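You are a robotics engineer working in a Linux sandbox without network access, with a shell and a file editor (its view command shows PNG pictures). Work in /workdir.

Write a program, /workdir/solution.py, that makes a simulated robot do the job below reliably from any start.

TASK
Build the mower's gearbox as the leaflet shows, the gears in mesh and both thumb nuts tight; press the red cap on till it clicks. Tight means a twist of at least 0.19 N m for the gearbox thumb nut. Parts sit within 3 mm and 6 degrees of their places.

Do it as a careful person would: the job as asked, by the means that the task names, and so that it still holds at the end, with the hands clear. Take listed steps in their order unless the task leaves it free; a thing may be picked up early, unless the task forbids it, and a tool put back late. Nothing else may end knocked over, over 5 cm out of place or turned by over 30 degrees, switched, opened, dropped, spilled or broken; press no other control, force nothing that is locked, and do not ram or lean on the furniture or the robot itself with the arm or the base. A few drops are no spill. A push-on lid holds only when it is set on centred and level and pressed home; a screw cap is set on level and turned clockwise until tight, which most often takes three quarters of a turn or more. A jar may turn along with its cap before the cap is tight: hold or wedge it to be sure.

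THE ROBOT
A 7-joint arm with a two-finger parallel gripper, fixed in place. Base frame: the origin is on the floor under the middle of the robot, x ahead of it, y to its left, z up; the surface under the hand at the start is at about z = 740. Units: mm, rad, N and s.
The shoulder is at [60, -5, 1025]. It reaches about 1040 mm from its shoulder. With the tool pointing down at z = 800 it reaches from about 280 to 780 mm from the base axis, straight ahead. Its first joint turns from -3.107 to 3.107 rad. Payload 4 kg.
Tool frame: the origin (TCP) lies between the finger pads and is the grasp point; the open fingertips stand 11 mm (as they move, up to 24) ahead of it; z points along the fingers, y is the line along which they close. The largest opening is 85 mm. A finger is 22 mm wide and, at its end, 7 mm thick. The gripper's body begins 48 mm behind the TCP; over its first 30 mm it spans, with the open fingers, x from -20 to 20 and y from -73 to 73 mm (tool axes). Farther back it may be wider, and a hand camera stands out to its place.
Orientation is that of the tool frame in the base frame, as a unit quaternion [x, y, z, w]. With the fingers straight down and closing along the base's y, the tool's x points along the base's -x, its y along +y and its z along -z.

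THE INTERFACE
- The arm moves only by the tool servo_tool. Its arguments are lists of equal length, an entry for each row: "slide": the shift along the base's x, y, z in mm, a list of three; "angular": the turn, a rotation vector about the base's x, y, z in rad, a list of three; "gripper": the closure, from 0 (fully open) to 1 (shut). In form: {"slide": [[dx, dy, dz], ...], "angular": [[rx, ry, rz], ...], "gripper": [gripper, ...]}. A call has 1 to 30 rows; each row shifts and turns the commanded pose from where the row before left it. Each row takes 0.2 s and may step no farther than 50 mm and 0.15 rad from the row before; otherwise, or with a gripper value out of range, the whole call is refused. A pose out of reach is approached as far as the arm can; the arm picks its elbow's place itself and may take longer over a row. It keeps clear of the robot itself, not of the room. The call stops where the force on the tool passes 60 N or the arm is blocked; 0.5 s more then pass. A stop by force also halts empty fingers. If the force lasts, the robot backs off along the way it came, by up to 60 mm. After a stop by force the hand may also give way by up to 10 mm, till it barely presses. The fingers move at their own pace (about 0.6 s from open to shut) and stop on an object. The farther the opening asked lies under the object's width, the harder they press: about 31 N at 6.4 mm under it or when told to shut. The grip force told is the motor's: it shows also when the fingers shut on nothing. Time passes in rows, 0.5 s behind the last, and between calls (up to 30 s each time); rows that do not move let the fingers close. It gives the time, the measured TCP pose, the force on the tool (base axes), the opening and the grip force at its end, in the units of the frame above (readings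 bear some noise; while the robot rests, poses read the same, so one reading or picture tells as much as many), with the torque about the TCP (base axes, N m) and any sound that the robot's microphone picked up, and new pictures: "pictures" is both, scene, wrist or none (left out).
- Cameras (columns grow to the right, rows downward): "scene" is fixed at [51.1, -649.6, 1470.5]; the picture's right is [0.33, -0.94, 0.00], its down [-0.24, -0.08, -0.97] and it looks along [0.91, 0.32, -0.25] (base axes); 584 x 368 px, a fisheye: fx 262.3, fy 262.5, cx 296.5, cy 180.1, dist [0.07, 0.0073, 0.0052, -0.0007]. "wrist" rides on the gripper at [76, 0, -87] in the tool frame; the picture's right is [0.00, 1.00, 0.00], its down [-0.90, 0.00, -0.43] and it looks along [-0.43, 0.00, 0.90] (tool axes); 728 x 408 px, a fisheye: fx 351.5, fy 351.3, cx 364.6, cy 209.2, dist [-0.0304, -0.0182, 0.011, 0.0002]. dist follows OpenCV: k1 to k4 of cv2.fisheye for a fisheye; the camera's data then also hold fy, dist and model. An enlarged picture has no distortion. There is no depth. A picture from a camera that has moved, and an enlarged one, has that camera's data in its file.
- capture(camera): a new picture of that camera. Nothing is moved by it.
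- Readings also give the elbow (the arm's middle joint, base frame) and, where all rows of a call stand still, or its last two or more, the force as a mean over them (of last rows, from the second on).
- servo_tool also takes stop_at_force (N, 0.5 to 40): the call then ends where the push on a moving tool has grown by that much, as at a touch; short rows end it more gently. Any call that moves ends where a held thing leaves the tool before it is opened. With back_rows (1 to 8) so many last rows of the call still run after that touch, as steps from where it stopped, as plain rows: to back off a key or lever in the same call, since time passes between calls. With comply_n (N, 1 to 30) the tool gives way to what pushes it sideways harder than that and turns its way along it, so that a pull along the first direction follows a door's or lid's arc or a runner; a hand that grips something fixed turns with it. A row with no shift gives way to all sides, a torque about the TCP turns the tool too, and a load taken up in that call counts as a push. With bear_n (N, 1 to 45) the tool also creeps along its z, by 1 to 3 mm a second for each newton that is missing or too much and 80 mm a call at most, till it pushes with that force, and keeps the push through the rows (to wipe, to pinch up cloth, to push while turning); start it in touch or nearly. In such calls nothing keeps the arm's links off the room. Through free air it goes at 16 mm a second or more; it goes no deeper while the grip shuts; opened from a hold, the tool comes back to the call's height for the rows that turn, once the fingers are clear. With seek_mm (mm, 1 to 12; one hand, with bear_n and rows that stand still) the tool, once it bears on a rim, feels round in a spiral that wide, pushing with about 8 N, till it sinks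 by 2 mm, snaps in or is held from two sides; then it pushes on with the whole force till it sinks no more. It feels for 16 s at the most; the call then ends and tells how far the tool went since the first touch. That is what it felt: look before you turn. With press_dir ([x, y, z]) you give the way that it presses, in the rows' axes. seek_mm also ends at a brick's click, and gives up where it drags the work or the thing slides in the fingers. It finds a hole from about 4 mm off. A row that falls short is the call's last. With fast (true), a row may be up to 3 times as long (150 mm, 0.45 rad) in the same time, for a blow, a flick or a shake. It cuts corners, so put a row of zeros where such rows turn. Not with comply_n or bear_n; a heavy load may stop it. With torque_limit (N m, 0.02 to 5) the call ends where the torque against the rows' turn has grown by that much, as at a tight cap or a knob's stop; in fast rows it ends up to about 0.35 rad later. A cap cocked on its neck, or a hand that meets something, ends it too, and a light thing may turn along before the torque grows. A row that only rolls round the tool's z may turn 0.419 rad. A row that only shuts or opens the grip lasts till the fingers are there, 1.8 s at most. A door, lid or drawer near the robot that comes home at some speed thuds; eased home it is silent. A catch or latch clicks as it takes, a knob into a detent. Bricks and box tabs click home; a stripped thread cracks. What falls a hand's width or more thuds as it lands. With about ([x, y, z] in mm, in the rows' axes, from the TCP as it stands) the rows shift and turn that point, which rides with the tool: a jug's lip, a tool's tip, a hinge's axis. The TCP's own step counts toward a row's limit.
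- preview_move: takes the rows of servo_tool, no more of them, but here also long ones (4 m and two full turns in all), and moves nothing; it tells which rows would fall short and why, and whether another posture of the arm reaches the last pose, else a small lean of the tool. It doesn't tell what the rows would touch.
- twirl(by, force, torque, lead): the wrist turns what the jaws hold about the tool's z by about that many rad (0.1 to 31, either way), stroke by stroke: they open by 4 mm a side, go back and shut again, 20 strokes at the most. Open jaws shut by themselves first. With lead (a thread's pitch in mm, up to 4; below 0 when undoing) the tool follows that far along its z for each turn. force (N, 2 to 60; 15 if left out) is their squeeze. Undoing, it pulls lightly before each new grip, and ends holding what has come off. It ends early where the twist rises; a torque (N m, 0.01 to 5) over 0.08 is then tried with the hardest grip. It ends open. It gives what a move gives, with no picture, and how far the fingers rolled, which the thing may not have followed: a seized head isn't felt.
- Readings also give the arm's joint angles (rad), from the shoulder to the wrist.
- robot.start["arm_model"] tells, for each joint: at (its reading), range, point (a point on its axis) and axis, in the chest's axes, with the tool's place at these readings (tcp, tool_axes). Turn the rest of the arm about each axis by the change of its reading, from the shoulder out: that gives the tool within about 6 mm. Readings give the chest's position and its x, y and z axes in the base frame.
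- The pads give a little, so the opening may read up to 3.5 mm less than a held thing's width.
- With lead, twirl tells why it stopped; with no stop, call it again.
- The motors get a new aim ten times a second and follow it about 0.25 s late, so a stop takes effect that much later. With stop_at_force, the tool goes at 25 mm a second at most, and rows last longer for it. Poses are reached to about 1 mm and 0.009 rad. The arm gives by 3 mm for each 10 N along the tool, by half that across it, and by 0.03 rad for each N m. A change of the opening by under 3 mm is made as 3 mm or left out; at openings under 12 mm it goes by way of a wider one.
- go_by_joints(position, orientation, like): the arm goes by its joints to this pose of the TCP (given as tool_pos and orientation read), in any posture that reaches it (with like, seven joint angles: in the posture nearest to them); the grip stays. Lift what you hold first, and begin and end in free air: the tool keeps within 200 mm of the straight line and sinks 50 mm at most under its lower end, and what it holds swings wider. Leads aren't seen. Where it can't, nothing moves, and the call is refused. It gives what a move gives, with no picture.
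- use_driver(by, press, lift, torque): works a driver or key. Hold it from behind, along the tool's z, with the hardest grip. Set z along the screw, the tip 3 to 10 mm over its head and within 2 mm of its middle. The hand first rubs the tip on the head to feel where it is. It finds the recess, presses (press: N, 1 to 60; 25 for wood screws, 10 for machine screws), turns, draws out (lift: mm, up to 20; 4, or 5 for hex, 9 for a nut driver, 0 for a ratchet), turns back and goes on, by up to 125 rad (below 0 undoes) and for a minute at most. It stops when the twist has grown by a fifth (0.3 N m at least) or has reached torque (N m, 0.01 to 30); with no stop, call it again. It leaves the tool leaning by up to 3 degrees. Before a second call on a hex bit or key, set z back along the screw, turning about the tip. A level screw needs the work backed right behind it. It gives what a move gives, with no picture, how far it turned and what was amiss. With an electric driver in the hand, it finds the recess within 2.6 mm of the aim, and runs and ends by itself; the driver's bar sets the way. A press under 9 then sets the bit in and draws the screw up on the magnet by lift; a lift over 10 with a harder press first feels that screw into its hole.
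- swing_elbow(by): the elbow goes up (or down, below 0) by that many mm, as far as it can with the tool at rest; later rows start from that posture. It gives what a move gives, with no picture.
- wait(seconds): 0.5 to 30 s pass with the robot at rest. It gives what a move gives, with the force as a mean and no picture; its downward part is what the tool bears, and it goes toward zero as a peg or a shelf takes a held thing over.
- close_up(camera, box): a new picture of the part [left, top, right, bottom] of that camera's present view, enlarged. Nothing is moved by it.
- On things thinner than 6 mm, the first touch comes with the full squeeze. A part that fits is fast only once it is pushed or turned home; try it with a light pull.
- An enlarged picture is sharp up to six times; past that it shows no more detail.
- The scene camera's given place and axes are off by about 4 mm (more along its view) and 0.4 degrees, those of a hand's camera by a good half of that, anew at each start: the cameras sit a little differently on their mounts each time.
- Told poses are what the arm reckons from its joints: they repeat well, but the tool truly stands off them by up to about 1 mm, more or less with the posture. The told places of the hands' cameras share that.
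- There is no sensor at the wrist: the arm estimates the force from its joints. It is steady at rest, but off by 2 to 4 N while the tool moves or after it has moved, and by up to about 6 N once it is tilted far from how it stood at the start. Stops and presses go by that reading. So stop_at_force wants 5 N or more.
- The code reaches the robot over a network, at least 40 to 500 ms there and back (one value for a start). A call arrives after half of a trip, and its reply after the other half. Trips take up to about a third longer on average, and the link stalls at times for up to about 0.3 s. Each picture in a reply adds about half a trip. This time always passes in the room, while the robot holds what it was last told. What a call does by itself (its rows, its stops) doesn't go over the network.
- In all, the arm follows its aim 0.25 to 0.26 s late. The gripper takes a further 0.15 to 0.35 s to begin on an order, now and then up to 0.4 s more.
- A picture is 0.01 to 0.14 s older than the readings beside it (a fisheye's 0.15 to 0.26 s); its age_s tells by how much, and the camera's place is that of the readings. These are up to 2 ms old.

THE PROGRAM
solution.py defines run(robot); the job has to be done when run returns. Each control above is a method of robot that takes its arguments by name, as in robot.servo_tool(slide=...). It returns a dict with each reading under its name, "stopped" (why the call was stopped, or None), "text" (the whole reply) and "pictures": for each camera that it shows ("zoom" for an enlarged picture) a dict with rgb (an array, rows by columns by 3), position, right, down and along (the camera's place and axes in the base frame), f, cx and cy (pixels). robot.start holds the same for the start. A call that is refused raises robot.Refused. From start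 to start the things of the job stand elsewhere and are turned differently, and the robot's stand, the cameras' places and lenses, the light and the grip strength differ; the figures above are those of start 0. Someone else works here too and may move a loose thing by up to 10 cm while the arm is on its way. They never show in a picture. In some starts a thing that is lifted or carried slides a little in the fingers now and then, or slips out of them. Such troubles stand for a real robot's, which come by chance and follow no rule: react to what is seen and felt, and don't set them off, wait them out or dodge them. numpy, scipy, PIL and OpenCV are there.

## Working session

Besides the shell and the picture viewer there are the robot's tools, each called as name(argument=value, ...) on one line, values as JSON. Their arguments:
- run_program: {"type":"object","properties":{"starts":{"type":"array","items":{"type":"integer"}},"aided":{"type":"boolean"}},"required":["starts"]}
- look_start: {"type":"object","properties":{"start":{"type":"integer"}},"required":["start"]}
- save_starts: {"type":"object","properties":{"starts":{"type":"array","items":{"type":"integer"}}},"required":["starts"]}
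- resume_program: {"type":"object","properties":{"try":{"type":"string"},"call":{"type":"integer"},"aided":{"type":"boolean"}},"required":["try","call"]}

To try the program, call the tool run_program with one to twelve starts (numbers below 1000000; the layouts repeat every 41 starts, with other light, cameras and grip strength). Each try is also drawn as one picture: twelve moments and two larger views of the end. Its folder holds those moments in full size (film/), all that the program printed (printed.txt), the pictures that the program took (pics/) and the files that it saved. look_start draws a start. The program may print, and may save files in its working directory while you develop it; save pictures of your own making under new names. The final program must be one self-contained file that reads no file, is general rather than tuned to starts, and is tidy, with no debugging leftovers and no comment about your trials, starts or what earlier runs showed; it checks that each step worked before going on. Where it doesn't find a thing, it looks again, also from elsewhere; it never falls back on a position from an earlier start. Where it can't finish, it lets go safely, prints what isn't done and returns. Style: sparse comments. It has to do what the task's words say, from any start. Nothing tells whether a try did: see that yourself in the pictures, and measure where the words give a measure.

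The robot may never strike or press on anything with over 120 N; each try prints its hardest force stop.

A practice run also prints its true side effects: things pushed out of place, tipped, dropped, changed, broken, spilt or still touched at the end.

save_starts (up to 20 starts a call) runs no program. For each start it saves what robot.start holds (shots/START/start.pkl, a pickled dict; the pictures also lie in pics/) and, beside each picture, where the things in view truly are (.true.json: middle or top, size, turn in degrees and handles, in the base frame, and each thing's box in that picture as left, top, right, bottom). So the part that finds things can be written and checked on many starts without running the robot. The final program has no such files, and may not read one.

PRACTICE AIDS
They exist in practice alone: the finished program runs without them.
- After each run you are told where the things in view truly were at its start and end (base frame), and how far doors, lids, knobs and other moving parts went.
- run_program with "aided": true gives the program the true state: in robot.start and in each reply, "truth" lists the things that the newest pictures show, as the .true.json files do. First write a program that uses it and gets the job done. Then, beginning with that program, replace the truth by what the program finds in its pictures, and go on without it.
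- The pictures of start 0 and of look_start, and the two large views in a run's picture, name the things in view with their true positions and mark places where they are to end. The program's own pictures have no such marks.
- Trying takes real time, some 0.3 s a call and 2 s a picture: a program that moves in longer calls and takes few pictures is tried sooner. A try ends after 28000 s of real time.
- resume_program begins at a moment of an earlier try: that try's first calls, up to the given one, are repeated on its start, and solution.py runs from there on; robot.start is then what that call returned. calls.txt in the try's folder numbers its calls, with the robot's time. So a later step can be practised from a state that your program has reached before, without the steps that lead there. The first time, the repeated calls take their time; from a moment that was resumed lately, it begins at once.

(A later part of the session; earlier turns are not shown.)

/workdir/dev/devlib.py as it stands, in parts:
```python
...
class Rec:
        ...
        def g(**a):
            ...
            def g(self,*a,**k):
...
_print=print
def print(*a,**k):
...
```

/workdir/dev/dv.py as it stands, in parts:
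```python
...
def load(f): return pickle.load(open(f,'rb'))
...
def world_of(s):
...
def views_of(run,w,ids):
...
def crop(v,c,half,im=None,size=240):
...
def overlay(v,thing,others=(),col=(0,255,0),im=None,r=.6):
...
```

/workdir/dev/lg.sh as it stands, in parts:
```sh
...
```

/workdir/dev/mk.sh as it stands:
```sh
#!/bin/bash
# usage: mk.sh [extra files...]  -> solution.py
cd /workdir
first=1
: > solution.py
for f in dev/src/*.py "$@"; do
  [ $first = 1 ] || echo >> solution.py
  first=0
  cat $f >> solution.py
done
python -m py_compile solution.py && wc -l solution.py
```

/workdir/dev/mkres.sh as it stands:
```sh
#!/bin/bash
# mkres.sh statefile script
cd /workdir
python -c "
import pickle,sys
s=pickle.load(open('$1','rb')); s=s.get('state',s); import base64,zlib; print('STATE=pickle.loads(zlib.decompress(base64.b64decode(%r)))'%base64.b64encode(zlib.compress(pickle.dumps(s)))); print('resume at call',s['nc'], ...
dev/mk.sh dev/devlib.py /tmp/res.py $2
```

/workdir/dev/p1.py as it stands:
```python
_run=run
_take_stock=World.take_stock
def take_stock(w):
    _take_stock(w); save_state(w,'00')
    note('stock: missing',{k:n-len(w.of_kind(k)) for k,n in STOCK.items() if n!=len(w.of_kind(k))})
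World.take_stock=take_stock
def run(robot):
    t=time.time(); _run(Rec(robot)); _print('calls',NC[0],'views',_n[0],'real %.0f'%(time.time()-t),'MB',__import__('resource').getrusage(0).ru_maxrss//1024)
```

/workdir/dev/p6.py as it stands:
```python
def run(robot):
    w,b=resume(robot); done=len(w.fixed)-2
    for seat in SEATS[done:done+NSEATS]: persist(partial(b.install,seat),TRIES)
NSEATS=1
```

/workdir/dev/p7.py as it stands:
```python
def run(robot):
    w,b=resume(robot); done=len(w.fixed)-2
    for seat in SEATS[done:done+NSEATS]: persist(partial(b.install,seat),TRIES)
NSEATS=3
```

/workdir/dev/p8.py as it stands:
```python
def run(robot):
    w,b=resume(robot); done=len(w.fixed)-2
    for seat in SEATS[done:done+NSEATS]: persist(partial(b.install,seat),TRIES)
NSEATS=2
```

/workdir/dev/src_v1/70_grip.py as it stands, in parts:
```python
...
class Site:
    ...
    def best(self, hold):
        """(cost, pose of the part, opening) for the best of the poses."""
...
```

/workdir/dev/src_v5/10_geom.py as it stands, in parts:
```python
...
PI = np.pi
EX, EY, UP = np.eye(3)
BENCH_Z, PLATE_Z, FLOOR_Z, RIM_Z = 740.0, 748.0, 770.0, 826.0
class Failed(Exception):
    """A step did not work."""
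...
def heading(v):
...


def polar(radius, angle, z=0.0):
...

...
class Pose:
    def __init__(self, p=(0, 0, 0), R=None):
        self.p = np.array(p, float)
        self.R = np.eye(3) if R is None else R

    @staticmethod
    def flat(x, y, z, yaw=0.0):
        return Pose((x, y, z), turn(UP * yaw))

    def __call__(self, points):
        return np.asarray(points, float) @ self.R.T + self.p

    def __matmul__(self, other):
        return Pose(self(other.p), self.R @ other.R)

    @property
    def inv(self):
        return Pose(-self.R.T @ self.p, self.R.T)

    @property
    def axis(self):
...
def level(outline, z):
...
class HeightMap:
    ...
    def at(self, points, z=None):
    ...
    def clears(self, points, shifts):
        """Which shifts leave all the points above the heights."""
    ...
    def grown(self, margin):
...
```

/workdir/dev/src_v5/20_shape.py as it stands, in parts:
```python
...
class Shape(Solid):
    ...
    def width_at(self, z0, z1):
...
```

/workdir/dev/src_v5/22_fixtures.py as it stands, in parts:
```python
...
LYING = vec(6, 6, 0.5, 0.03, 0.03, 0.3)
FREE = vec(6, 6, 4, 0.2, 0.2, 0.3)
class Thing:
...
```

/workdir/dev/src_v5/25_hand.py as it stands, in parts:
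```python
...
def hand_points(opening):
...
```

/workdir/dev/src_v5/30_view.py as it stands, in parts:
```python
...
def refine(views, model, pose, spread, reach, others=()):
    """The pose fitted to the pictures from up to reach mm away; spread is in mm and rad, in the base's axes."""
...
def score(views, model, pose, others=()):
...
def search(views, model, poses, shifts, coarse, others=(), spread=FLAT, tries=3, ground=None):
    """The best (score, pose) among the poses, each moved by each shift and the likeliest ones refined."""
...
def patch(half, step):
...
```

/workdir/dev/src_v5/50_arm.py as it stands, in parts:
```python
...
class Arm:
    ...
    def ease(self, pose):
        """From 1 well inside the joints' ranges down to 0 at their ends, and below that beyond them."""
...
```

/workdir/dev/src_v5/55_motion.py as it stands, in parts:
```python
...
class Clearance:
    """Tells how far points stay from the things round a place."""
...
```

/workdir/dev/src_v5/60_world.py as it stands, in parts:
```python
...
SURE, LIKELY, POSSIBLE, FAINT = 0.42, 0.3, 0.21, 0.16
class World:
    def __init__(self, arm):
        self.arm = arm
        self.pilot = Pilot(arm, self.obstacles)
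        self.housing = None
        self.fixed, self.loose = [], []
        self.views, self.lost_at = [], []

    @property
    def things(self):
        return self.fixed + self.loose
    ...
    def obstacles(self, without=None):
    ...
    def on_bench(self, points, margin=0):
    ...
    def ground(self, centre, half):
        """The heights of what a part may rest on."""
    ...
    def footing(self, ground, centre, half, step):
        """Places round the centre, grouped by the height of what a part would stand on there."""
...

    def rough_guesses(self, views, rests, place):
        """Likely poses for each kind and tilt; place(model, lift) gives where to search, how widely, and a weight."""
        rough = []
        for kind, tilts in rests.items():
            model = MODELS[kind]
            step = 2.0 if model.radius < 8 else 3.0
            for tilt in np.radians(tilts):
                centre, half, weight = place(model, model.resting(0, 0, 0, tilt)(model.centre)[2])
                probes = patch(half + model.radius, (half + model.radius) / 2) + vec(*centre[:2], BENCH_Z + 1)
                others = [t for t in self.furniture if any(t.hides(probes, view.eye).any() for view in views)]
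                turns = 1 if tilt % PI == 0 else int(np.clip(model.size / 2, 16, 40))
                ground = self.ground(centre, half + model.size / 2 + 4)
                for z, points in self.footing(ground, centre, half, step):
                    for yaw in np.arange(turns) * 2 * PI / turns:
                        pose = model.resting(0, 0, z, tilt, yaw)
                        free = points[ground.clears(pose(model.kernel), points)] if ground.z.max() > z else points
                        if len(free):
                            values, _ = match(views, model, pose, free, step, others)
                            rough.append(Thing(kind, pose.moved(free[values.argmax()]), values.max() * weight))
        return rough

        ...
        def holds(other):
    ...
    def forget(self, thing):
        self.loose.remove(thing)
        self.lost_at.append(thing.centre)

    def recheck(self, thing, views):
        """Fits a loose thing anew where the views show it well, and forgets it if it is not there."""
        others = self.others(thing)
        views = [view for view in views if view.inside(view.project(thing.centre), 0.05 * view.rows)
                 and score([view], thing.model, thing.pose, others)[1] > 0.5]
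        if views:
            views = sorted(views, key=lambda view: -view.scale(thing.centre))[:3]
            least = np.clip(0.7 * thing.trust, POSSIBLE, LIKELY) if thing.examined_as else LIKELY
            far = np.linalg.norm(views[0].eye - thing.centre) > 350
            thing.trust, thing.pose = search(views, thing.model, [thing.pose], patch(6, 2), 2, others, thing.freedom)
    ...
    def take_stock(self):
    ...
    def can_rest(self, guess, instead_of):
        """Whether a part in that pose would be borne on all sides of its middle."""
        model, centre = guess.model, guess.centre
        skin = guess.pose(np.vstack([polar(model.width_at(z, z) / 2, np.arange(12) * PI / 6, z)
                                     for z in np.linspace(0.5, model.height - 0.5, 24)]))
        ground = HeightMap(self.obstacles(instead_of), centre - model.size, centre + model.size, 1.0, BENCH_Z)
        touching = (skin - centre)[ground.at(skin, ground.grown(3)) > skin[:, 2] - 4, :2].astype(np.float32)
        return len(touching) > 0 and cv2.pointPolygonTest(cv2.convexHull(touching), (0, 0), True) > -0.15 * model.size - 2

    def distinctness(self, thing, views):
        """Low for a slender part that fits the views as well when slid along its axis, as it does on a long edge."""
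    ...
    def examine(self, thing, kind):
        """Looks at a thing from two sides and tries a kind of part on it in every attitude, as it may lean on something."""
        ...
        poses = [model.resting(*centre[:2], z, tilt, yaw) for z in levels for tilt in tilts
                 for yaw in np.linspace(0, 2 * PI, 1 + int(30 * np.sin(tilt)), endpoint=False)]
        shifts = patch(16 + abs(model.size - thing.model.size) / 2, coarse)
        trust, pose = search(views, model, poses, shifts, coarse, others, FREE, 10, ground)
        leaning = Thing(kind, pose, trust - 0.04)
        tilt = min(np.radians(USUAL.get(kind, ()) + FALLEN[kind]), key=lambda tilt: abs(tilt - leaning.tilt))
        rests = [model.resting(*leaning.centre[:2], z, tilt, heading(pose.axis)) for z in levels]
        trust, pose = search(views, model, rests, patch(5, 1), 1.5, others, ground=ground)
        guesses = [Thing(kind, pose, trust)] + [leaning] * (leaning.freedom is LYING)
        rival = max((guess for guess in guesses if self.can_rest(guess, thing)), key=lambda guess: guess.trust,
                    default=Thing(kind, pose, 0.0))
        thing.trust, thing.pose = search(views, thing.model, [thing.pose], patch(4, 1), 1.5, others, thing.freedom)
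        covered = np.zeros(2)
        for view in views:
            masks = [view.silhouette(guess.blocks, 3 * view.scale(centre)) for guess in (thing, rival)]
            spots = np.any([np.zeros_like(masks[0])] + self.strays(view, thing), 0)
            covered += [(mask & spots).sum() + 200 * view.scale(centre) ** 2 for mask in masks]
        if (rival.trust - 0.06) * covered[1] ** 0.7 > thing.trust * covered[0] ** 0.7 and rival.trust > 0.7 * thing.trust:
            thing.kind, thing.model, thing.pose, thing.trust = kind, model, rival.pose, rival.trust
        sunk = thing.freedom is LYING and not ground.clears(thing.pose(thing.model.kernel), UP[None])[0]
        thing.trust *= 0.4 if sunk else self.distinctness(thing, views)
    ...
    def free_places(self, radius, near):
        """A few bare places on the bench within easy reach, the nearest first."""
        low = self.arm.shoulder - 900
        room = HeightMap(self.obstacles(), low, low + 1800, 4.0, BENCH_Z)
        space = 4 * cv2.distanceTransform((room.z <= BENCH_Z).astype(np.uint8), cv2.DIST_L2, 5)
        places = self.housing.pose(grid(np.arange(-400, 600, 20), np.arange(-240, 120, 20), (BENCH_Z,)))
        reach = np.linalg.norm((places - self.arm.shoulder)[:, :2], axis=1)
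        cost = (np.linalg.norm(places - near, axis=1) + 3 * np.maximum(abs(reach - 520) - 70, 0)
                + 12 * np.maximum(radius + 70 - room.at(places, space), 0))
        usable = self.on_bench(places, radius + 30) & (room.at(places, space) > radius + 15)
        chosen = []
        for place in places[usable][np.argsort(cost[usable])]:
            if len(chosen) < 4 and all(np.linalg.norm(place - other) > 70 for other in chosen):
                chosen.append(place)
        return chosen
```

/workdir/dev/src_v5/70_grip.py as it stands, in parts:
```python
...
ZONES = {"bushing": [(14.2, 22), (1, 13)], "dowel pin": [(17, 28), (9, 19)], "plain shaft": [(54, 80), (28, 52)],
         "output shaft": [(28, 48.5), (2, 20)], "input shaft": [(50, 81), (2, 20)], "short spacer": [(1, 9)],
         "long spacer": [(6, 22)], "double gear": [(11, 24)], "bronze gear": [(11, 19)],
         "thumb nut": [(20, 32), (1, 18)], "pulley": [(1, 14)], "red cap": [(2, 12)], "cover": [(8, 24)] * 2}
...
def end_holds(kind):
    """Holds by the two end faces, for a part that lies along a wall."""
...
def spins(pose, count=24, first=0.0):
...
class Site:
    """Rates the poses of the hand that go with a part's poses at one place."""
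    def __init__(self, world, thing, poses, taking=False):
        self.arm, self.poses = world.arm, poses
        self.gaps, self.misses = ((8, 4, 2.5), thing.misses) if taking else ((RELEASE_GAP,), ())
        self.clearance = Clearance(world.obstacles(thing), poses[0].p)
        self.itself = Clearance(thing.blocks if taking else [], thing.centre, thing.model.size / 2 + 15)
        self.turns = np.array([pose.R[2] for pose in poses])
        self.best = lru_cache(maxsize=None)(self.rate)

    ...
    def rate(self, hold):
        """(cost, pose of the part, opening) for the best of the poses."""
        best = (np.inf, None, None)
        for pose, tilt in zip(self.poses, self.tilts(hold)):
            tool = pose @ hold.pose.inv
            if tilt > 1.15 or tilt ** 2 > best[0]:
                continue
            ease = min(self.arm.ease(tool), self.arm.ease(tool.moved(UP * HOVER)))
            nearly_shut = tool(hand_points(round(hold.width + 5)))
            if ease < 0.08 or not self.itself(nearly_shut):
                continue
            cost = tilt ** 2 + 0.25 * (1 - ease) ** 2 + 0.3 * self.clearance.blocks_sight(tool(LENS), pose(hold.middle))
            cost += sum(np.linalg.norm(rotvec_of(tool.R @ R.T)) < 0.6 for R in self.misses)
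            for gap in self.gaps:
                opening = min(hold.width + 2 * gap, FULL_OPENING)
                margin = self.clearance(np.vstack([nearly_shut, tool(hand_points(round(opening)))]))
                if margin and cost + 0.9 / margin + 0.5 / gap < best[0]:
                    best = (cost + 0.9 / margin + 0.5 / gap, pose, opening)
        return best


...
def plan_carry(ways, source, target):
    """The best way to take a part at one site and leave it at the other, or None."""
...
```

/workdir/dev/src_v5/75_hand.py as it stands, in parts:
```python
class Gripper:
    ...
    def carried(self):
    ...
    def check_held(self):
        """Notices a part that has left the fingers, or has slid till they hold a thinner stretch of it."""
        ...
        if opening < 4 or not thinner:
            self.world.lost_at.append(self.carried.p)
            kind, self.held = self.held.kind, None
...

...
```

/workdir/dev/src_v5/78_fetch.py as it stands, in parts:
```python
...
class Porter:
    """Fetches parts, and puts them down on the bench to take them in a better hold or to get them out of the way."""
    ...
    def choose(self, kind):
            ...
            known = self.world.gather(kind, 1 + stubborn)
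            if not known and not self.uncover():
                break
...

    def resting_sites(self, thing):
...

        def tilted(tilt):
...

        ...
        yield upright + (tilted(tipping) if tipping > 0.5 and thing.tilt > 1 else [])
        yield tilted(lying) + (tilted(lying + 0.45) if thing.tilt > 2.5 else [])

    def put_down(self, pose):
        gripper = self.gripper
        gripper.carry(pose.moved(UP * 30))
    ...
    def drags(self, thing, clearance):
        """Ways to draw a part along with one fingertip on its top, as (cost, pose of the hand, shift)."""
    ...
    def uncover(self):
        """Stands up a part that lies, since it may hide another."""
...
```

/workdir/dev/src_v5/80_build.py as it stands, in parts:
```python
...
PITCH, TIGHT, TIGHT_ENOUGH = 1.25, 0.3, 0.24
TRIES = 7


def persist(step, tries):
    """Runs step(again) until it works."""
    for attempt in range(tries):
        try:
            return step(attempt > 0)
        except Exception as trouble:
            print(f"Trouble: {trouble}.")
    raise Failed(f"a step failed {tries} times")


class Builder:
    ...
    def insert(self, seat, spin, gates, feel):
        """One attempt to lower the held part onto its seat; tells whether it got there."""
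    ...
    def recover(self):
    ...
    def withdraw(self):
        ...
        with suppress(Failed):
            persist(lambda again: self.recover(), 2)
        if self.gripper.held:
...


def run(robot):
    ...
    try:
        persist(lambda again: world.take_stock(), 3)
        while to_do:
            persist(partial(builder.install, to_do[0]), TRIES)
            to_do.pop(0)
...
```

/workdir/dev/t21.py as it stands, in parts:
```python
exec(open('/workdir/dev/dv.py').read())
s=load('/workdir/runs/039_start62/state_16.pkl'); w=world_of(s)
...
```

```bash
cd /workdir && python - <<'E'
import sys; sys.path.insert(0,'/workdir/dev'); from ed import *
W='dev/src/60_world.py'; F='dev/src/78_fetch.py'; H='dev/src/75_hand.py'
sub(W,"        self.views, self.lost_at = [], []\n\n    @property\n    def things","        self.views, self.lost_at, self.unsure = [], [], []\n\n    @property\n    def things")
sub(W,"""                        self.loose.remove(thing)
                    yield

    def gather""","""                        self.loose.remove(thing)
                        self.unsure.append(thing)
                    yield

    def reconsider(self, kind):
        \"\"\"Takes the best of the unsure finds for the missing part; tells whether there was one.\"\"\"
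        finds = sorted((thing for thing in self.unsure if thing.kind == kind and thing.trust > LIKELY), key=lambda thing: -thing.trust)
        self.loose += finds[:1]
        self.unsure = []
        return bool(finds)

    def gather""")
sub(W,"""        cost = (np.linalg.norm(places - near, axis=1) + 3 * np.maximum(abs(reach - 520) - 70, 0)
                + 12 * np.maximum(radius + 70 - room.at(places, space), 0))""",
"""        cost = (np.linalg.norm(places - near, axis=1) + 3 * np.maximum(abs(reach - 520) - 70, 0)
                + 12 * np.maximum(radius + 70 - room.at(places, space), 0) + 150 * ~self.on_bench(places, 100))""")
sub(W,'''"""A few bare places on the bench within easy reach, the nearest first."""''','''"""A few bare places on the bench, within easy reach and away from its edge, the nearest first."""''')
sub(W,"""    def rough_guesses(self""","""    @staticmethod
    def perches(ground, centre, half, step, radius):
        \"\"\"Places round the centre, grouped by the height of the tallest thing that a wheel would come to lie on.\"\"\"
        points = patch(half, step) + centre * (1, 1, 0)
        heights = np.round(ground.at(points, ground.grown(0.8 * radius)))
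        return [(z, points[heights == z]) for z in np.unique(heights[heights > FLOOR_Z])]

    def rough_guesses(self""")
sub(W,"""                for z, points in self.footing(ground, centre, half, step):
""","""                levels = self.footing(ground, centre, half, step)
                if "gear" in kind and not tilt:
                    levels += self.perches(ground, centre, half, step, model.radius)
                for z, points in levels:
""")
sub(F,"""            if not known and not self.uncover():""","""            if not known and not self.uncover() and not self.world.reconsider(kind):""")
sub(F,"""        side, turned so that it can be stood up from there.\"\"\"""","""        side, turned so that it can be stood up from there, and last where it stays upside down.\"\"\"""")
sub(F,"""        yield tilted(lying) + (tilted(lying + 0.45) if thing.tilt > 2.5 else [])
""","""        yield tilted(lying) + (tilted(lying + 0.45) if thing.tilt > 2.5 else [])
        if thing.tilt > 2.5:
            yield tilted(PI)
""")
sub(H,"self.world.lost_at.append(self.carried.p)","self.world.lost_at += [self.origin.p, self.carried.p]")
E
grep -n "def grown" -A12 dev/src/10_geom.py; grep -n "def clears" -A8 dev/src/10_geom.py
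dev/lg.sh 039_start59 all | sed -n 1184,1215p | cut -c1-160;  dev/lg.sh 039_start58 all | sed -n 890,915p | cut -c1-160
```

```text
168:    def grown(self, margin):
169-        return cv2.dilate(self.z, disc(margin / self.cell))
163:    def clears(self, points, shifts):
164-        """Which shifts leave all the points above the heights."""
165-        moved = points + shifts[:, None]
166-        return (moved[..., 2] > self.at(moved)).all(1)
167-
168-    def grown(self, margin):
169-        return cv2.dilate(self.z, disc(margin / self.cell))
DROP bronze gear [181. -0. 904.] row 26 of 30
! insert Lost('the bronze gear slipped out of the fingers')
PRINT Trouble: the bronze gear slipped out of the fingers.
 #661 t1486 9 rows [ 0. 0. 70.] [0. 0. 0.] g1.00 -> [180.4 0.1 975.4] F [0.5, 0.7, -2.2] w 0.0 32.2 
> settle bronze gear
> find_at bronze gear False
 #662 t1487 swing_elbow {'by': 150} -> [180.2 0.2 974.7] F [1.0, -0.3, -0.9] w 0.0 32.4 out of reach, approached as far as the arm can: row 1
 #663 t1490 10 rows [ -3.9 12.2 -66.9] [13.1 -2.3 62.6] g1.00 -> [174.9 -10.9 908.3] F [-0.6, 0.7, 1.3] w 0.0 32.1 
 #664 t1492 3 rows [0. 0. 0.] [0. 0. 0.] g0.00 -> [174.6 -10.6 908.3] F [0.0, 1.5, 1.0] w 84.8 0.0 
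 #665 t1493 4 rows [-0.2 0.6 -0.5] [ 0.1 -0.1 0.1] g0.00 -> [174.8 -11.9 907.2] F [-0.1, 0.8, 0.5] w 84.8 0.1 
 #666 look v138 [180. 0. 814.]
 #667 t1497 11 rows [ -7.9 -12.7 0.6] [-1.9 0.8 74.5] g0.00 -> [189. -8.3 908.5] F [1.2, 0.0, -1.7] w 84.8 0.1 
 #668 t1498 4 rows [-0.4 -0.1 -0.7] [-0.2 0.1 -0.2] g0.00 -> [188.8 -8.3 907.3] F [1.4, 0.4, -1.9] w 84.8 0.0 
 #669 look v139 [180. 0. 814.]
 #670 t1504 21 rows [22.6 7.2 0.5] [ 4. -12.3 -148.1] g0.00 -> [168. 2.1 908.1] F [0.1, 0.6, -1.8] w 84.8 0.2 
 #671 t1505 swing_elbow {'by': 150} -> [168.4 1.8 907.7] F [-0.3, 0.4, -1.5] w 84.8 0.0 out of reach, approached as far as the arm can: row 1
 #672 t1507 4 rows [1. 0. 0.1] [ 0.2 0.1 -0.1] g0.00 -> [167.6 2.5 907.9] F [-0.2, 1.6, -0.8] w 84.8 0.0 
 #673 look v140 [180. 0. 814.]
< find_at None 9s
< settle False 9s
> gather bronze gear 1
 #674 t1508 swing_elbow {'by': 150} -> [167.7 2.5 908. ] F [-0.3, 1.7, -0.9] w 84.8 0.0 out of reach, approached as far as the arm can: row 1
 #675 t1512 12 rows [-26.7 42.3 128.9] [-28.3 9.3 72.3] g0.00 -> [ 156.1 -46.2 1037.5] F [0.7, -0.5, -1.4] w 84.8 0.0 
 #676 t1513 4 rows [-0.4 -0.4 -0.6] [-0.2 -0.1 -0.1] g0.00 -> [ 157.6 -46.5 1036.1] F [1.2, -0.4, -0.4] w 84.8 0.1 
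 #677 look v141 [180. 0. 740.]
> examine <thumb nut [-190.6 -43.6 751.7] tilt 79 trust 0.73> bronze gear
 #678 t1518 16 rows [ 231.8 232.9 -197.9] [ 8.7 24.4 104.8] g0.00 -> [-171.6 -47.3 838.2] F [0.4, -0.9, -1.1] w 84.8 0.1 
 #679 t1519 swing_elbow {'by': 150} -> [-171.7 -47. 838.4] F [0.8, 0.8, 0.0] w 84.8 0.0 out of reach, approached as far as the arm can: row 1
 #680 t1521 4 rows [-0.7 -0.3 -0.2] [-0.3 0.6 0.1] g0.00 -> [-171.3 -47.7 838.6] F [1.4, 0.4, -0.3] w 84.8 0.0 
 #681 look v142 [-191. -44. 752.]
 #682 t1526 18 rows [17.1 30.7 -0.4] [ 5.2 -2.9 -126. ] g0.00 -> [-204.7 -56.7 837.4] F [1.2, -0.2, -0.7] w 84.8 0.0 
 #683 t1527 swing_elbow {'by': 150} -> [-204.5 -56.6 837.7] F [1.2, -0.1, -0.6] w 84.8 0.0 out of reach, approached as far as the arm can: row 1
DROP input shaft [ 24. 3. 945.] row 21 of 26
! insert Lost('the input shaft slipped out of the fingers')
PRINT Trouble: the input shaft slipped out of the fingers.
 #519 t1107 9 rows [ 0. 0. 70.] [0. 0. 0.] g1.00 -> [ 24.1 2.6 1015.4] F [-2.4, -0.7, 0.0] w 0.0 31.0 
> settle input shaft
> find_at input shaft False
 #520 t1108 swing_elbow {'by': 150} -> [ 23.9 2.6 1015. ] F [-2.4, -0.8, 0.1] w 0.0 30.2 out of reach, approached as far as the arm can: row 1
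 #521 t1111 14 rows [-16.7 17.6 -78.4] [-3.2 15.1 95.2] g1.00 -> [ -1.2 3.6 936.4] F [-1.2, 0.3, 1.1] w 0.0 31.0 
 #522 t1113 3 rows [0. 0. 0.] [0. 0. 0.] g0.00 -> [ -1.1 3.5 936.6] F [-0.8, 0.1, 0.8] w 84.8 0.2 
 #523 t1115 4 rows [ 0.3 -0.7 -0. ] [ 0. 0.1 -0.2] g0.00 -> [ 0.2 3.6 936.6] F [-1.0, 0.3, 0.6] w 84.8 0.0 
 #524 look v109 [ 0. 0. 810.]
 #525 t1118 11 rows [-4.7 0.2 -0. ] [ 0. -1.6 74.3] g0.00 -> [ -4. -0.3 936.8] F [-1.5, 1.2, -0.3] w 84.8 0.1 
 #526 t1120 swing_elbow {'by': 150} -> [ -4.1 -0.3 936.4] F [-1.3, 1.2, -0.3] w 84.8 0.1 out of reach, approached as far as the arm can: row 1
 #527 t1121 4 rows [ 1.1 -0.1 0.2] [0.2 0.1 0.2] g0.00 -> [ -2.8 0.7 936.5] F [-2.0, 1.2, -1.2] w 84.8 0.1 
 #528 look v110 [ 0. 0. 810.]
 #529 t1122 swing_elbow {'by': 150} -> [ -2.8 0.7 936.5] F [-2.0, 1.2, -1.2] w 84.8 0.1 out of reach, approached as far as the arm can: row 1
 #530 t1128 21 rows [ 4.6 -3.7 0.1] [ 7.5 9.2 -148.4] g0.00 -> [ 3.3 1.5 936.6] F [0.2, -1.0, -0.5] w 84.8 0.1 
 #531 t1129 4 rows [-0.3 0. -0. ] [ 0. 0.2 -0.1] g0.00 -> [ 3. 1.5 936.8] F [-0.2, -1.0, -0.8] w 84.8 0.0 
 #532 look v111 [ 0. 0. 810.]
< find_at None 10s
< settle False 10s
> gather input shaft 1
 #533 t1132 11 rows [-17.8 -53.9 100.1] [ 7.5 -28.6 69.4] g0.00 -> [ 28.5 -49. 1036.8] F [-0.8, -1.2, 1.3] w 84.8 0.0 
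 #534 t1134 4 rows [-0.1 -0.1 0.1] [ 0.5 -0. 0.4] g0.00 -> [ 28.7 -49.3 1036.9] F [-0.1, -1.4, 1.3] w 84.8 0.0 
 #535 look v112 [ 24. 3. 740.]
> examine <thumb nut [-116.7 -220.5 751.9] tilt 78 trust 0.59> input shaft
```

```bash
cd /workdir && dev/mkres.sh runs/039_start59/v140.pkl dev/p6.py
```

```text
2522 solution.pyresume at call 673
```

resume_program(try="039_start59", call=673, aided=true)

```text
start 59: the program crashed; ended at 14108 s after 5613 calls; force stops 0; side effects: none; picture: runs/040_start59/film.png
truly, at the start (base frame, mm): bronze bushing middle [401.0, -255.0, 751.0], turned 100.0 degrees; plain shaft middle [137.0, -637.0, 788.0], turned -138.0 degrees; bronze bushing middle [375.0, -520.0, 751.0], turned 66.0 degrees; plain shaft middle [105.0, -666.0, 788.0], turned -138.0 degrees; dowel pin middle [-149.0, -637.0, 754.0], turned -31.0 degrees; double gear middle [542.0, -160.0, 752.0], turned 139.0 degrees; long spacer middle [431.0, -437.0, 751.0], turned 133.0 degrees; long spacer middle [340.0, -133.0, 751.0], turned 4.0 degrees; double gear middle [422.0, -81.0, 752.0], turned -125.0 degrees; short spacer middle [396.0, -181.0, 744.0], turned 77.0 degrees; input shaft middle [206.0, -595.0, 802.0], turned 97.0 degrees; output shaft middle [-40.0, -799.0, 780.0], turned 28.0 degrees; bronze gear middle [-16.0, -498.0, 749.0], turned 1.0 degrees; gearbox cover middle [176.0, -289.0, 752.0], turned -129.0 degrees; belt pulley middle [275.0, -822.0, 749.0], turned -58.0 degrees; gearbox thumb nut middle [617.0, -299.0, 752.0], turned 13.0 degrees
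truly, at the end (base frame, mm): plain shaft middle [269.0, -466.0, 794.0], turned 34.0 degrees; dowel pin middle [282.0, -367.0, 829.0], turned 4.0 degrees; bronze bushing middle [226.0, -508.0, 770.0], turned 152.0 degrees; plain shaft middle [311.0, -424.0, 794.0], turned 85.0 degrees; dowel pin middle [259.0, -563.0, 829.0], turned 148.0 degrees; double gear middle [311.0, -424.0, 791.0], turned -17.0 degrees; long spacer middle [340.0, -133.0, 751.0], turned 4.0 degrees; double gear middle [269.0, -467.0, 804.0], turned 150.0 degrees; short spacer middle [396.0, -181.0, 744.0], turned 77.0 degrees; input shaft middle [354.0, -381.0, 810.0], turned 67.0 degrees; output shaft middle [222.0, -502.0, 799.0], turned -27.0 degrees; bronze gear middle [236.0, -529.0, 809.0], turned -97.0 degrees; gearbox cover middle [176.0, -289.0, 752.0], turned -129.0 degrees; belt pulley middle [275.0, -822.0, 749.0], turned -58.0 degrees; red shaft cap middle [140.0, -863.0, 747.0], turned 166.0 degrees; gearbox leaflet middle [498.0, -613.0, 873.0], turned -133.0 degrees
Trouble: the thumb nut slipped out of the fingers.
Trouble: the thumb nut slipped out of the fingers.
Trouble: no bronze gear was found.
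Trouble: no bronze gear was found.
Trouble: no bronze gear was found.
Trouble: no bronze gear was found.
Trouble: no bronze gear was found.
Traceback (most recent call last):
  File "solution.py", line 2521, in run
    for seat in SEATS[done:done+NSEATS]: persist(partial(b.install,seat),TRIES)
                                         ~~~~~~~^^^^^^^^^^^^^^^^^^^^^^^^^^^^^^^
  File "solution.py", line 2144, in persist
    raise Failed(f"a step failed {tries} times")
<run_path>.Failed: a step failed 7 times
```

```bash
cd /workdir; dev/lg.sh 040_start59 all | grep -E "^<|PRINT|DROP|^!" | grep -E "bronze" | cut -c1-230 | head -24; ls runs/040_start59/*.png | head -8
```

```text
< hunt [<bronze gear [193.3 -21.2 845.5] tilt 0 trust 0.62> <bronze gear [206.1 -46.7 779.5] tilt 0 trust 0.33>] 8s
< examine None <bronze gear [192.5 -19.1 833.1] tilt 171 trust 0.69> true [191.9 -20.8 842. ] tilt 10 z [825.0, 859.0] yaw 22 15s
< gather [<bronze gear [192.5 -19.1 833.1] tilt 171 trust 0.69>] 70s
< inspect [v161] <bronze gear [192.4 -19. 833.1] tilt 171 trust 0.60> true [191.9 -20.8 842. ] tilt 10 z [825.0, 859.0] yaw 22 4s
< put_aside False <bronze gear [192.4 -19. 833.1] tilt 171 trust 0.60> true [191.9 -20.8 842. ] tilt 10 z [825.0, 859.0] yaw 22 1s
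< make_room False <bronze gear [192.4 -19. 833.1] tilt 171 trust 0.60> true [191.9 -20.8 842. ] tilt 10 z [825.0, 859.0] yaw 22 0s
< examine None <bronze gear [179. -0. 832.5] tilt 154 trust 0.10> true [188.3 22.3 811. ] tilt 56 z [761.0, 862.0] yaw 40 15s
< dislodge True <bronze gear [179. -0. 832.5] tilt 154 trust 0.10> true [188.3 22.3 811. ] tilt 56 z [761.0, 862.0] yaw 40 56s
< hunt [<bronze gear [117. 17. 825.5] tilt 180 trust 0.24> <bronze gear [201.8 33.9 779.5] tilt 180 trust 0.23> <bronze gear [210.3 4.2 779.5] tilt 180 trust 0.21>] 4s
< examine None <bronze gear [113.4 19. 825.5] tilt 180 trust 0.03> true [188.3 22.3 811. ] tilt 56 z [761.0, 862.0] yaw 40 16s
< examine None <bronze gear [188.6 23.2 812.2] tilt 56 trust 0.34> true [188.3 22.3 811. ] tilt 56 z [761.0, 862.0] yaw 40 10s
< examine None <bronze gear [205.3 18.8 808.4] tilt 123 trust 0.09> true [188.3 22.3 811. ] tilt 56 z [761.0, 862.0] yaw 40 9s
< hunt [<bronze gear [201.8 29.7 779.5] tilt 180 trust 0.24> <bronze gear [343.9 -14.9 773.5] tilt 180 trust 0.22>] 3s
< examine None <bronze gear [188.3 22.1 811.3] tilt 56 trust 0.71> true [188.3 22.3 811. ] tilt 56 z [761.0, 862.0] yaw 40 13s
< gather [<bronze gear [188.3 22.1 811.3] tilt 56 trust 0.71>] 132s
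< inspect [v193] <bronze gear [188. 22.2 811.2] tilt 56 trust 0.62> true [188.3 22.3 811. ] tilt 56 z [761.0, 862.0] yaw 40 5s
< put_aside False <bronze gear [188. 22.2 811.2] tilt 56 trust 0.62> true [188.3 22.3 811. ] tilt 56 z [761.0, 862.0] yaw 40 1s
< make_room False <bronze gear [188. 22.2 811.2] tilt 56 trust 0.62> true [188.3 22.3 811. ] tilt 56 z [761.0, 862.0] yaw 40 0s
< examine None <bronze gear [184.8 18.9 812.2] tilt 117 trust 0.07> true [186.9 22.3 811. ] tilt 54 z [759.0, 862.0] yaw 40 11s
< dislodge True <bronze gear [184.8 18.9 812.2] tilt 117 trust 0.07> true [186.9 22.3 811. ] tilt 54 z [759.0, 862.0] yaw 40 41s
< hunt [<bronze gear [201.8 29.7 779.5] tilt 0 trust 0.21>] 8s
< examine None <bronze gear [188.1 23.1 811.5] tilt 53 trust 0.41> true [186.9 22.3 811. ] tilt 54 z [759.0, 862.0] yaw 40 12s
< hunt [<bronze gear [201.8 33.9 779.5] tilt 180 trust 0.25> <bronze gear [210.3 4.2 779.5] tilt 180 trust 0.24>] 4s
< examine None <bronze gear [190.7 26.7 814. ] tilt 65 trust 0.18> true [186.9 22.3 811. ] tilt 54 z [759.0, 862.0] yaw 40 13s
runs/040_start59/film.png
runs/040_start59/v1000.png
runs/040_start59/v1001.png
runs/040_start59/v1002.png
runs/040_start59/v1003.png
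runs/040_start59/v1004.png
runs/040_start59/v1005.png
runs/040_start59/v1006.png
```

```bash
cd /workdir && python - <<'E'
import sys; sys.path.insert(0,'/workdir/dev'); from ed import *
B='dev/src/80_build.py'
sub(B,'''TRIES = 7


def persist(step, tries):
    """Runs step(again) until it works."""
    for attempt in range(tries):
        try:
            return step(attempt > 0)
        except Exception as trouble:
            print(f"Trouble: {trouble}.")
    raise Failed(f"a step failed {tries} times")
''','''TRIES, PATIENCE = 7, 3000.0


def persist(arm, step, tries):
    """Runs step(again) until it works, or has been tried often or long enough."""
    deadline = arm.reading["time"] + PATIENCE
    for attempt in range(tries):
        try:
            return step(attempt > 0)
        except Exception as trouble:
            print(f"Trouble: {trouble}.")
        if arm.reading["time"] > deadline:
            break
    raise Failed("a step kept failing")
''')
sub(B,"persist(lambda again: self.recover(), 2)","persist(self.arm, lambda again: self.recover(), 2)")
sub(B,"persist(lambda again: world.take_stock(), 3)","persist(world.arm, lambda again: world.take_stock(), 3)")
sub(B,"persist(partial(builder.install, to_do[0]), TRIES)","persist(world.arm, partial(builder.install, to_do[0]), TRIES)")
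E
sed -i 's/persist(partial/persist(w.arm,partial/' dev/p6.py dev/p7.py dev/p8.py; grep -n persist dev/p*.py | cut -c1-160
cat >> dev/p6.py <<'E'
import signal
def _alarm(*a): _print('TIME CAP'); raise SystemExit
signal.signal(signal.SIGALRM,_alarm); signal.alarm(900)
E
cat dev/t16.py | head -40; dev/lg.sh 040_start59 all | grep -B14 -m1 "^< examine None <bronze" | grep -E "look|^>" | cut -c1-150; grep -n "^def search" -A22 dev/src/30_view.py
```

```text
dev/p6.py:3:    for seat in SEATS[done:done+NSEATS]: persist(w.arm,partial(b.install,seat),TRIES)
dev/p7.py:3:    for seat in SEATS[done:done+NSEATS]: persist(w.arm,partial(b.install,seat),TRIES)
dev/p8.py:3:    for seat in SEATS[done:done+NSEATS]: persist(w.arm,partial(b.install,seat),TRIES)
from dv import *
import re,multiprocessing as mp
ev=[]
for run in sorted(glob.glob('/workdir/runs/0[23]*')):
    cur=None
    try: L=open(run+'/log.txt')
    except: continue
    for l in L:
        m=re.match(r'> examine <(.*?) \[(.*?)\] tilt \d+ trust \S+ (.*)',l)
        if m: cur=[run,m[1],np.array(m[2].split(),float),m[3].strip(),[]]
        m=re.search(r'look v(\d+)',l)
        if m and cur: cur[4].append(int(m[1]))
        if l.startswith('< examine') and cur:
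            if len(cur[4])==2 and 'None <thumb nut' not in l: ev.append(cur+[l[15:].strip()])
            cur=None
def one(e):
  try:
    run,k0,c,kind,ids,old=e
    w=world_of(load(run+'/v%03d.pkl'%ids[1])['state']); V=views_of(run,w,ids); H=w.housing.pose
    th=min(w.loose,key=lambda t:np.linalg.norm(H.inv(t.centre)-c)); w.close_views=lambda *a:V
    w.examine(th,kind); ds=w.distinctness(th,V); cl=w.ground(th.centre,100).clears(th.pose(th.model.kernel),np.zeros((1,3)))[0]
    T=[t for v in V for t in v.truth or [] if NAMES.get(t['name'],t['name'])==th.kind]
    d=min([np.linalg.norm(th.centre-t['centre']) for t in T]+[999])
    others=[o for o in w.others(th) if o in w.fixed or o.tilt<.1]
    f=lambda p:score(V,th.model,p,others)[0]
    s0=f(th.pose); sl=[f(th.pose.moved(th.pose.axis*k*th.model.height)) for k in (.5,-.5)]
    each=[score([v],th.model,th.pose,others) for v in V]
    return dict(ds=ds,cl=cl,run=run[-11:],v=ids[0],kind=th.kind,trust=th.trust,d=d,tilt=np.degrees(th.tilt),s0=s0,sl=sl,each=each,rest=w.can_rest(th,th) if th.kind in STOCK else True,c=H.inv(th.centre))
  except Exception as x: return None
print(len(ev))

A=[e for e in ev if '033_start22' in e[0]]; B=[e for e in ev if e not in [] and '033_start22' not in e[0]]
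rng=np.random.default_rng(1); ev=[A[i] for i in rng.permutation(len(A))[:30]]+[B[i] for i in rng.permutation(len(B))[:130]]
with mp.Pool(2) as p: R=[r for r in p.map(one,ev) if r]
pickle.dump(R,open('t16.pkl','wb'))
 #734 look v157 [-155. 150. 740.]
 #737 look v158 [-410. 150. 740.]
> hunt bronze gear [v149 v150 v151 v152 v153 v154] [0]
> examine <bronze gear [193.3 -21.2 845.5] tilt 0 trust 0.62> bronze gear
 #740 look v159 [193. -21. 846.]
 #743 look v160 [193. -21. 846.]
267:def search(views, model, poses, shifts, coarse, others=(), spread=FLAT, tries=3, ground=None):
268-    """The best (score, pose) among the poses, each moved by each shift and the likeliest ones refined."""
269-    rough = []
270-    for pose in poses:
271-        free = shifts[ground.clears(pose(model.kernel), shifts)] if ground else shifts
272-        if len(free):
273-            values, _ = match(views, model, pose, free, coarse, others)
274-            rough.append((values.max(), pose.moved(free[values.argmax()])))
275-    rough.sort(key=lambda r: -r[0])
276-    fine = [refine(views, model, pose, spread, 1.5 * coarse, others) for value, pose in rough[:tries] if value > 0.08]
277-    return max([(score(views, model, pose, others)[0], pose) for pose in fine], key=lambda r: r[0], default=(0.0, poses[0]))
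278-
279-
280-def phase(views, thing, lines, count, others=()):
281-    """The turn about a part's axis at which its teeth or flats fit the pictures best, and how clearly they do."""
282-    angles = np.arange(48) * 2 * PI / count / 48
283-    values = np.zeros(len(angles))
284-    for view in views:
285-        blur = 0.3 * view.scale(thing.centre)
286-        for k, angle in enumerate(angles):
287-            pose = thing.pose @ Pose.flat(0, 0, 0, angle)
288-            P, T = pose(lines[0]), lines[1] @ pose.R.T
289-            show = view.shows(P, others) & ~thing.hides(P + 0.6 * unit(view.eye - P), view.eye)
```

```bash
cd /workdir/dev && cat > t22.py <<'E'
from dv import *
run='/workdir/runs/040_start59'
w=world_of(load(run+'/v160.pkl')['state']); V=views_of(run,w,[159,160]); H=w.housing.pose
th=[t for t in w.loose if t.kind=='bronze gear'][0]; m=th.model; print(m.rz, m.centre, m.size)
others=[o for o in w.others(th) if o in w.fixed or o.tilt<.1]
t,p=search(V,m,[th.pose],patch(4,1),1.5,others,FREE); g=Thing(th.kind,p,t); print('own free',t,H.inv(g.centre),np.degrees(g.tilt),w.can_rest(g,th))
t,p=search(V,m,[p],patch(4,1),1.5,others,FREE); g=Thing(th.kind,p,t); print('own free',t,H.inv(g.centre),np.degrees(g.tilt),w.can_rest(g,th))
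ground=w.ground(th.centre,100); print('clears',ground.clears(p(m.kernel),np.array([0*UP,UP,2*UP,4*UP])))
levels = np.unique(np.round(ground.at(patch(m.size / 2, 3) + th.centre))); print(levels)
ims=[crop(v,g.centre,60,overlay(v,g,others),400) for v in V]; cv2.imwrite('a.png',np.hstack(ims))
E
timeout 200 python t22.py
```

```text
[[ 7.3   0.  ]
 [37.9   0.  ]
 [37.9  10.  ]
 [14.95 10.  ]
 [14.95 18.2 ]
 [14.2  19.  ]
 [ 7.3  19.  ]] [0.  0.  9.5] 91.39671766535164
own free 0.518702816804173 [192.89 -21.29 842.06] 5.339513289660245 False
own free 0.7369638549906463 [192.91 -20.6  841.91] 9.019856459573752 False
clears [ True  True  True  True]
[740. 748. 770. 778. 802. 812. 820. 824. 826. 836.]
```

```bash
cd /workdir && python - <<'E'
import sys; sys.path.insert(0,'/workdir/dev'); from ed import *
W='dev/src/60_world.py'
sub(W,"""        guesses = [Thing(kind, pose, trust)] + [leaning] * (leaning.freedom is LYING)
""","""        guesses = [Thing(kind, pose, trust)] + [leaning] * (leaning.freedom is LYING)
        if "gear" in kind and thing.kind == kind:
            trust, pose = search(views, model, [refine(views, model, thing.pose, FREE, 2, others)], patch(3, 1), 1.5, others, FREE)
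            guesses += [Thing(kind, pose, trust)] * bool(0 < pose.axis[2] < 0.998)
""")
sub(W,"""        skin = guess.pose(np.vstack([polar(model.width_at(z, z) / 2, np.arange(12) * PI / 6, z)
                                     for z in np.linspace(0.5, model.height - 0.5, 24)]))""",
"""        skin = guess.pose(np.vstack([polar(share * model.width_at(z, z), np.arange(12) * PI / 6, z)
                                     for z in np.linspace(0.5, model.height - 0.5, 24) for share in (0.5, 0.3)]))""")
E
cd dev; cat > t22.py <<'E'
from dv import *
run='/workdir/runs/040_start59'
w=world_of(load(run+'/v160.pkl')['state']); V=views_of(run,w,[159,160]); H=w.housing.pose
th=[t for t in w.loose if t.kind=='bronze gear'][0]; m=th.model
w.close_views=lambda *a:V
w.examine(th,th.kind); print(H.inv(th.centre),np.degrees(th.tilt),th.trust,th in w.loose)
src=Site(w,th,spins(th.pose,24,heading(th.pose.R[2])),taking=True)
p=plan_carry([h for h in holds(th.kind) if h.lean<.28],src,Site(w,th,spins(H@Pose((180,0,804.5))))); print(p and (p.cost,p.hold.lean,p.opening))
E
timeout 200 python t22.py
```

```text
[192.91 -20.6  841.9 ] 8.998674704634173 0.7419876974483429 True
None
```

```bash
cd /workdir/dev; cat >> t22.py <<'E'
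tg=Site(w,th,spins(H@Pose((180,0,804.5))))
for h in holds(th.kind):
    if h.lean<.28 and (src.best(h)[0]<99 or tg.best(h)[0]<99): print(round(np.degrees(h.lean)),h.pose.p.round(1),round(src.best(h)[0],2),round(tg.best(h)[0],2))
h=[h for h in holds(th.kind) if h.lean<.01 and h.pose.p[0]==0]
for x in h:
  for pose in src.poses[::6]:
    tool=pose@x.pose.inv; P=tool(hand_points(round(x.width+5))); print(x.pose.p,src.itself(P),src.clearance(P),w.arm.ease(tool))
E
timeout 200 python t22.py | head -40
```

```text
[192.91 -20.6  841.9 ] 8.998674704634173 0.7419876974483429 True
None
0 [ 0.   0.  35.2] inf 0.57
0 [ 0.   0.  37.2] inf 0.57
0 [ 0.   0.  38.7] inf 0.57
0 [ 4.   0.  35.2] inf 0.57
0 [ 4.   0.  37.2] inf 0.57
0 [ 4.   0.  38.7] inf 0.57
0 [-4.   0.  35.2] inf 0.57
0 [-4.   0.  37.2] inf 0.57
0 [-4.   0.  38.7] inf 0.57
0 [ 7.   0.  35.2] inf 0.57
0 [ 7.   0.  37.2] inf 0.57
0 [ 7.   0.  38.7] inf 0.57
0 [-7.   0.  35.2] inf 0.57
0 [-7.   0.  37.2] inf 0.57
0 [-7.   0.  38.7] inf 0.57
5 [ 1.3  0.  35.2] inf 0.58
5 [ 1.3  0.  37.2] inf 0.58
5 [ 1.3  0.  38.7] inf 0.58
5 [ 5.3  0.  35.2] inf 0.58
5 [ 5.3  0.  37.2] inf 0.58
5 [ 5.3  0.  38.7] inf 0.58
5 [-2.7  0.  35.2] inf 0.58
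5 [-2.7  0.  37.2] inf 0.58
5 [-2.7  0.  38.7] inf 0.58
5 [ 8.3  0.  35.2] inf 0.58
5 [ 8.3  0.  37.2] inf 0.58
5 [ 8.3  0.  38.7] inf 0.58
5 [-5.7  0.  35.2] inf 0.58
5 [-5.7  0.  37.2] inf 0.58
5 [-5.7  0.  38.7] inf 0.58
5 [-1.3  0.  35.2] inf 0.58
5 [-1.3  0.  37.2] inf 0.58
5 [-1.3  0.  38.7] inf 0.58
5 [ 2.7  0.  35.2] inf 0.58
5 [ 2.7  0.  37.2] inf 0.58
5 [ 2.7  0.  38.7] inf 0.58
5 [-5.3  0.  35.2] inf 0.58
5 [-5.3  0.  37.2] inf 0.58
```

```bash
cd /workdir/dev; timeout 200 python t22.py | tail -12; sed -n 140,162p src/10_geom.py; grep -n "self.blocks" -B2 -A6 src/20_shape.py | head -40
```

```text
[ 0.    0.   35.24] 0.0 11.0 1.0
[ 0.    0.   35.24] 0.0 11.0 0.11400091148884665
[ 0.    0.   35.24] 0.0 11.0 1.0
[ 0.    0.   35.24] 0.0 11.0 1.0
[ 0.    0.   37.24] 0.0 11.0 1.0
[ 0.    0.   37.24] 0.0 11.0 0.11596913814095
[ 0.    0.   37.24] 0.0 11.0 1.0
[ 0.    0.   37.24] 0.0 11.0 1.0
[ 0.    0.   38.74] 0.0 11.0 1.0
[ 0.    0.   38.74] 0.0 11.0 0.11743086051869393
[ 0.    0.   38.74] 0.0 11.0 1.0
[ 0.    0.   38.74] 0.0 11.0 1.0


def fill(image, points, value):
    hull = cv2.convexHull(np.round(np.clip(points, -2e4, 2e4) * 8).astype(np.int32))
    cv2.fillConvexPoly(image, hull, value, shift=3)


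def disc(radius):
    return cv2.getStructuringElement(cv2.MORPH_ELLIPSE, (2 * int(round(radius)) + 1,) * 2)


class HeightMap:
    def __init__(self, blocks, low, high, cell, ground):
        self.low, self.cell = np.array(low[:2], float), cell
        self.z = np.full(((np.array(high[:2]) - self.low) / cell + 1).astype(int)[::-1], ground, np.float32)
        for block in sorted(blocks, key=lambda b: b[:, 2].max()):
            fill(self.z, (block[:, :2] - self.low) / cell, float(block[:, 2].max()))

    def at(self, points, z=None):
        cells = np.round((points[..., :2] - self.low) / self.cell).astype(int)
        cells = np.clip(cells, 0, np.array(self.z.shape[::-1]) - 1)
        return (self.z if z is None else z)[cells[..., 1], cells[..., 0]]
```

```bash
cd /workdir && sed -n 1,75p dev/src/10_geom.py | grep -n "class Pose" -A22; python - <<'E'
import sys; sys.path.insert(0,'/workdir/dev'); from ed import *
G='dev/src/70_grip.py'
sub(G,"""        self.itself = Clearance(thing.blocks if taking else [], thing.centre, thing.model.size / 2 + 15)
""","""        self.level = Pose(thing.pose.p) @ thing.pose.inv if "gear" in thing.kind else Pose(np.zeros(3))
        self.itself = Clearance([self.level(block) for block in thing.blocks] * taking, thing.centre, thing.model.size / 2 + 15)
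""")
sub(G,"not self.itself(nearly_shut):","not self.itself(self.level(nearly_shut)):")
E
cd dev; timeout 200 python t22.py | head -3
```

```text
58:class Pose:
59-    def __init__(self, p=(0, 0, 0), R=None):
60-        self.p = np.array(p, float)
61-        self.R = np.eye(3) if R is None else R
62-
63-    @staticmethod
64-    def flat(x, y, z, yaw=0.0):
65-        return Pose((x, y, z), turn(UP * yaw))
66-
67-    def __call__(self, points):
68-        return np.asarray(points, float) @ self.R.T + self.p
69-
70-    def __matmul__(self, other):
71-        return Pose(self(other.p), self.R @ other.R)
72-
73-    @property
74-    def inv(self):
75-        return Pose(-self.R.T @ self.p, self.R.T)
[192.91 -20.6  841.9 ] 8.998674704634173 0.7419876974483429 True
(np.float64(1.2194232881790508), np.float64(0.08726646259971634), np.float64(46.0))
0 [ 0.   0.  35.2] 0.17 0.57
```

```bash
cd /workdir && sed -i 's/else Pose(np.zeros(3))/else Pose()/' dev/src/70_grip.py && dev/lg.sh 039_start58 all | grep -B12 -m1 "^< examine None <input shaft \[ 49.6 27.2" | grep -E "look|^>" | cut -c1-150
```

```text
 #999 look v232 [ 70. 8. 786.]
> examine <input shaft [ 47. 23.3 785.6] tilt 103 trust 0.32> input shaft
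 #1003 look v233 [ 47. 23. 786.]
 #1007 look v234 [ 47. 23. 786.]
```

```bash
cd /workdir/dev; cat > t23.py <<'E'
from dv import *
run='/workdir/runs/039_start58'
w=world_of(load(run+'/v234.pkl')['state']); V=views_of(run,w,[233,234]); H=w.housing.pose
th=[t for t in w.loose if t.kind=='input shaft'][0]; m=th.model
w.close_views=lambda *a:V
w.examine(th,th.kind); print(H.inv(th.centre),np.degrees(th.tilt),th.trust,th in w.loose,w.distinctness(th,V),[score([v],m,th.pose,w.others(th)) for v in V])
src=Site(w,th,spins(th.pose,24,heading(th.pose.R[2])),taking=True)
ways = [hold for zone in range(len(ZONES[th.kind])) for hold in holds(th.kind, zone)] + end_holds(th.kind)
print(sorted(round(src.best(h)[0],2) for h in ways)[:5])
P=Porter(w,None); print(len(list(P.drags(th,Clearance(w.obstacles(th),th.centre)))))
ims=[crop(v,th.centre,70,overlay(v,th,w.others(th)),400) for v in V]; cv2.imwrite('a.png',np.hstack(ims))
E
timeout 200 python t23.py
```

```text
[ 49.6   27.2  785.63] 103.32905024913468 0.377451769721626 True 1.0 [(np.float64(0.3794310141855849), np.float64(1.0)), (np.float64(0.33381691763273896), np.float64(1.0))]
[inf, inf, inf, inf, inf]
43476
```

View /workdir/dev/a.png

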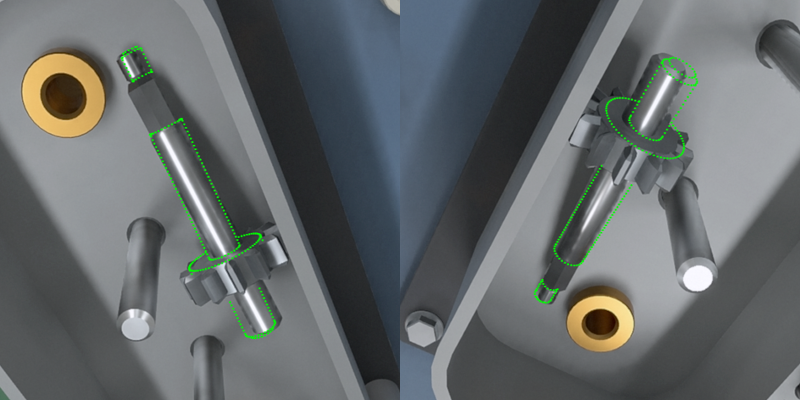

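```bash
cd /workdir && dev/mk.sh dev/devlib.py dev/p1.py
```

```text
2531 solution.py
```

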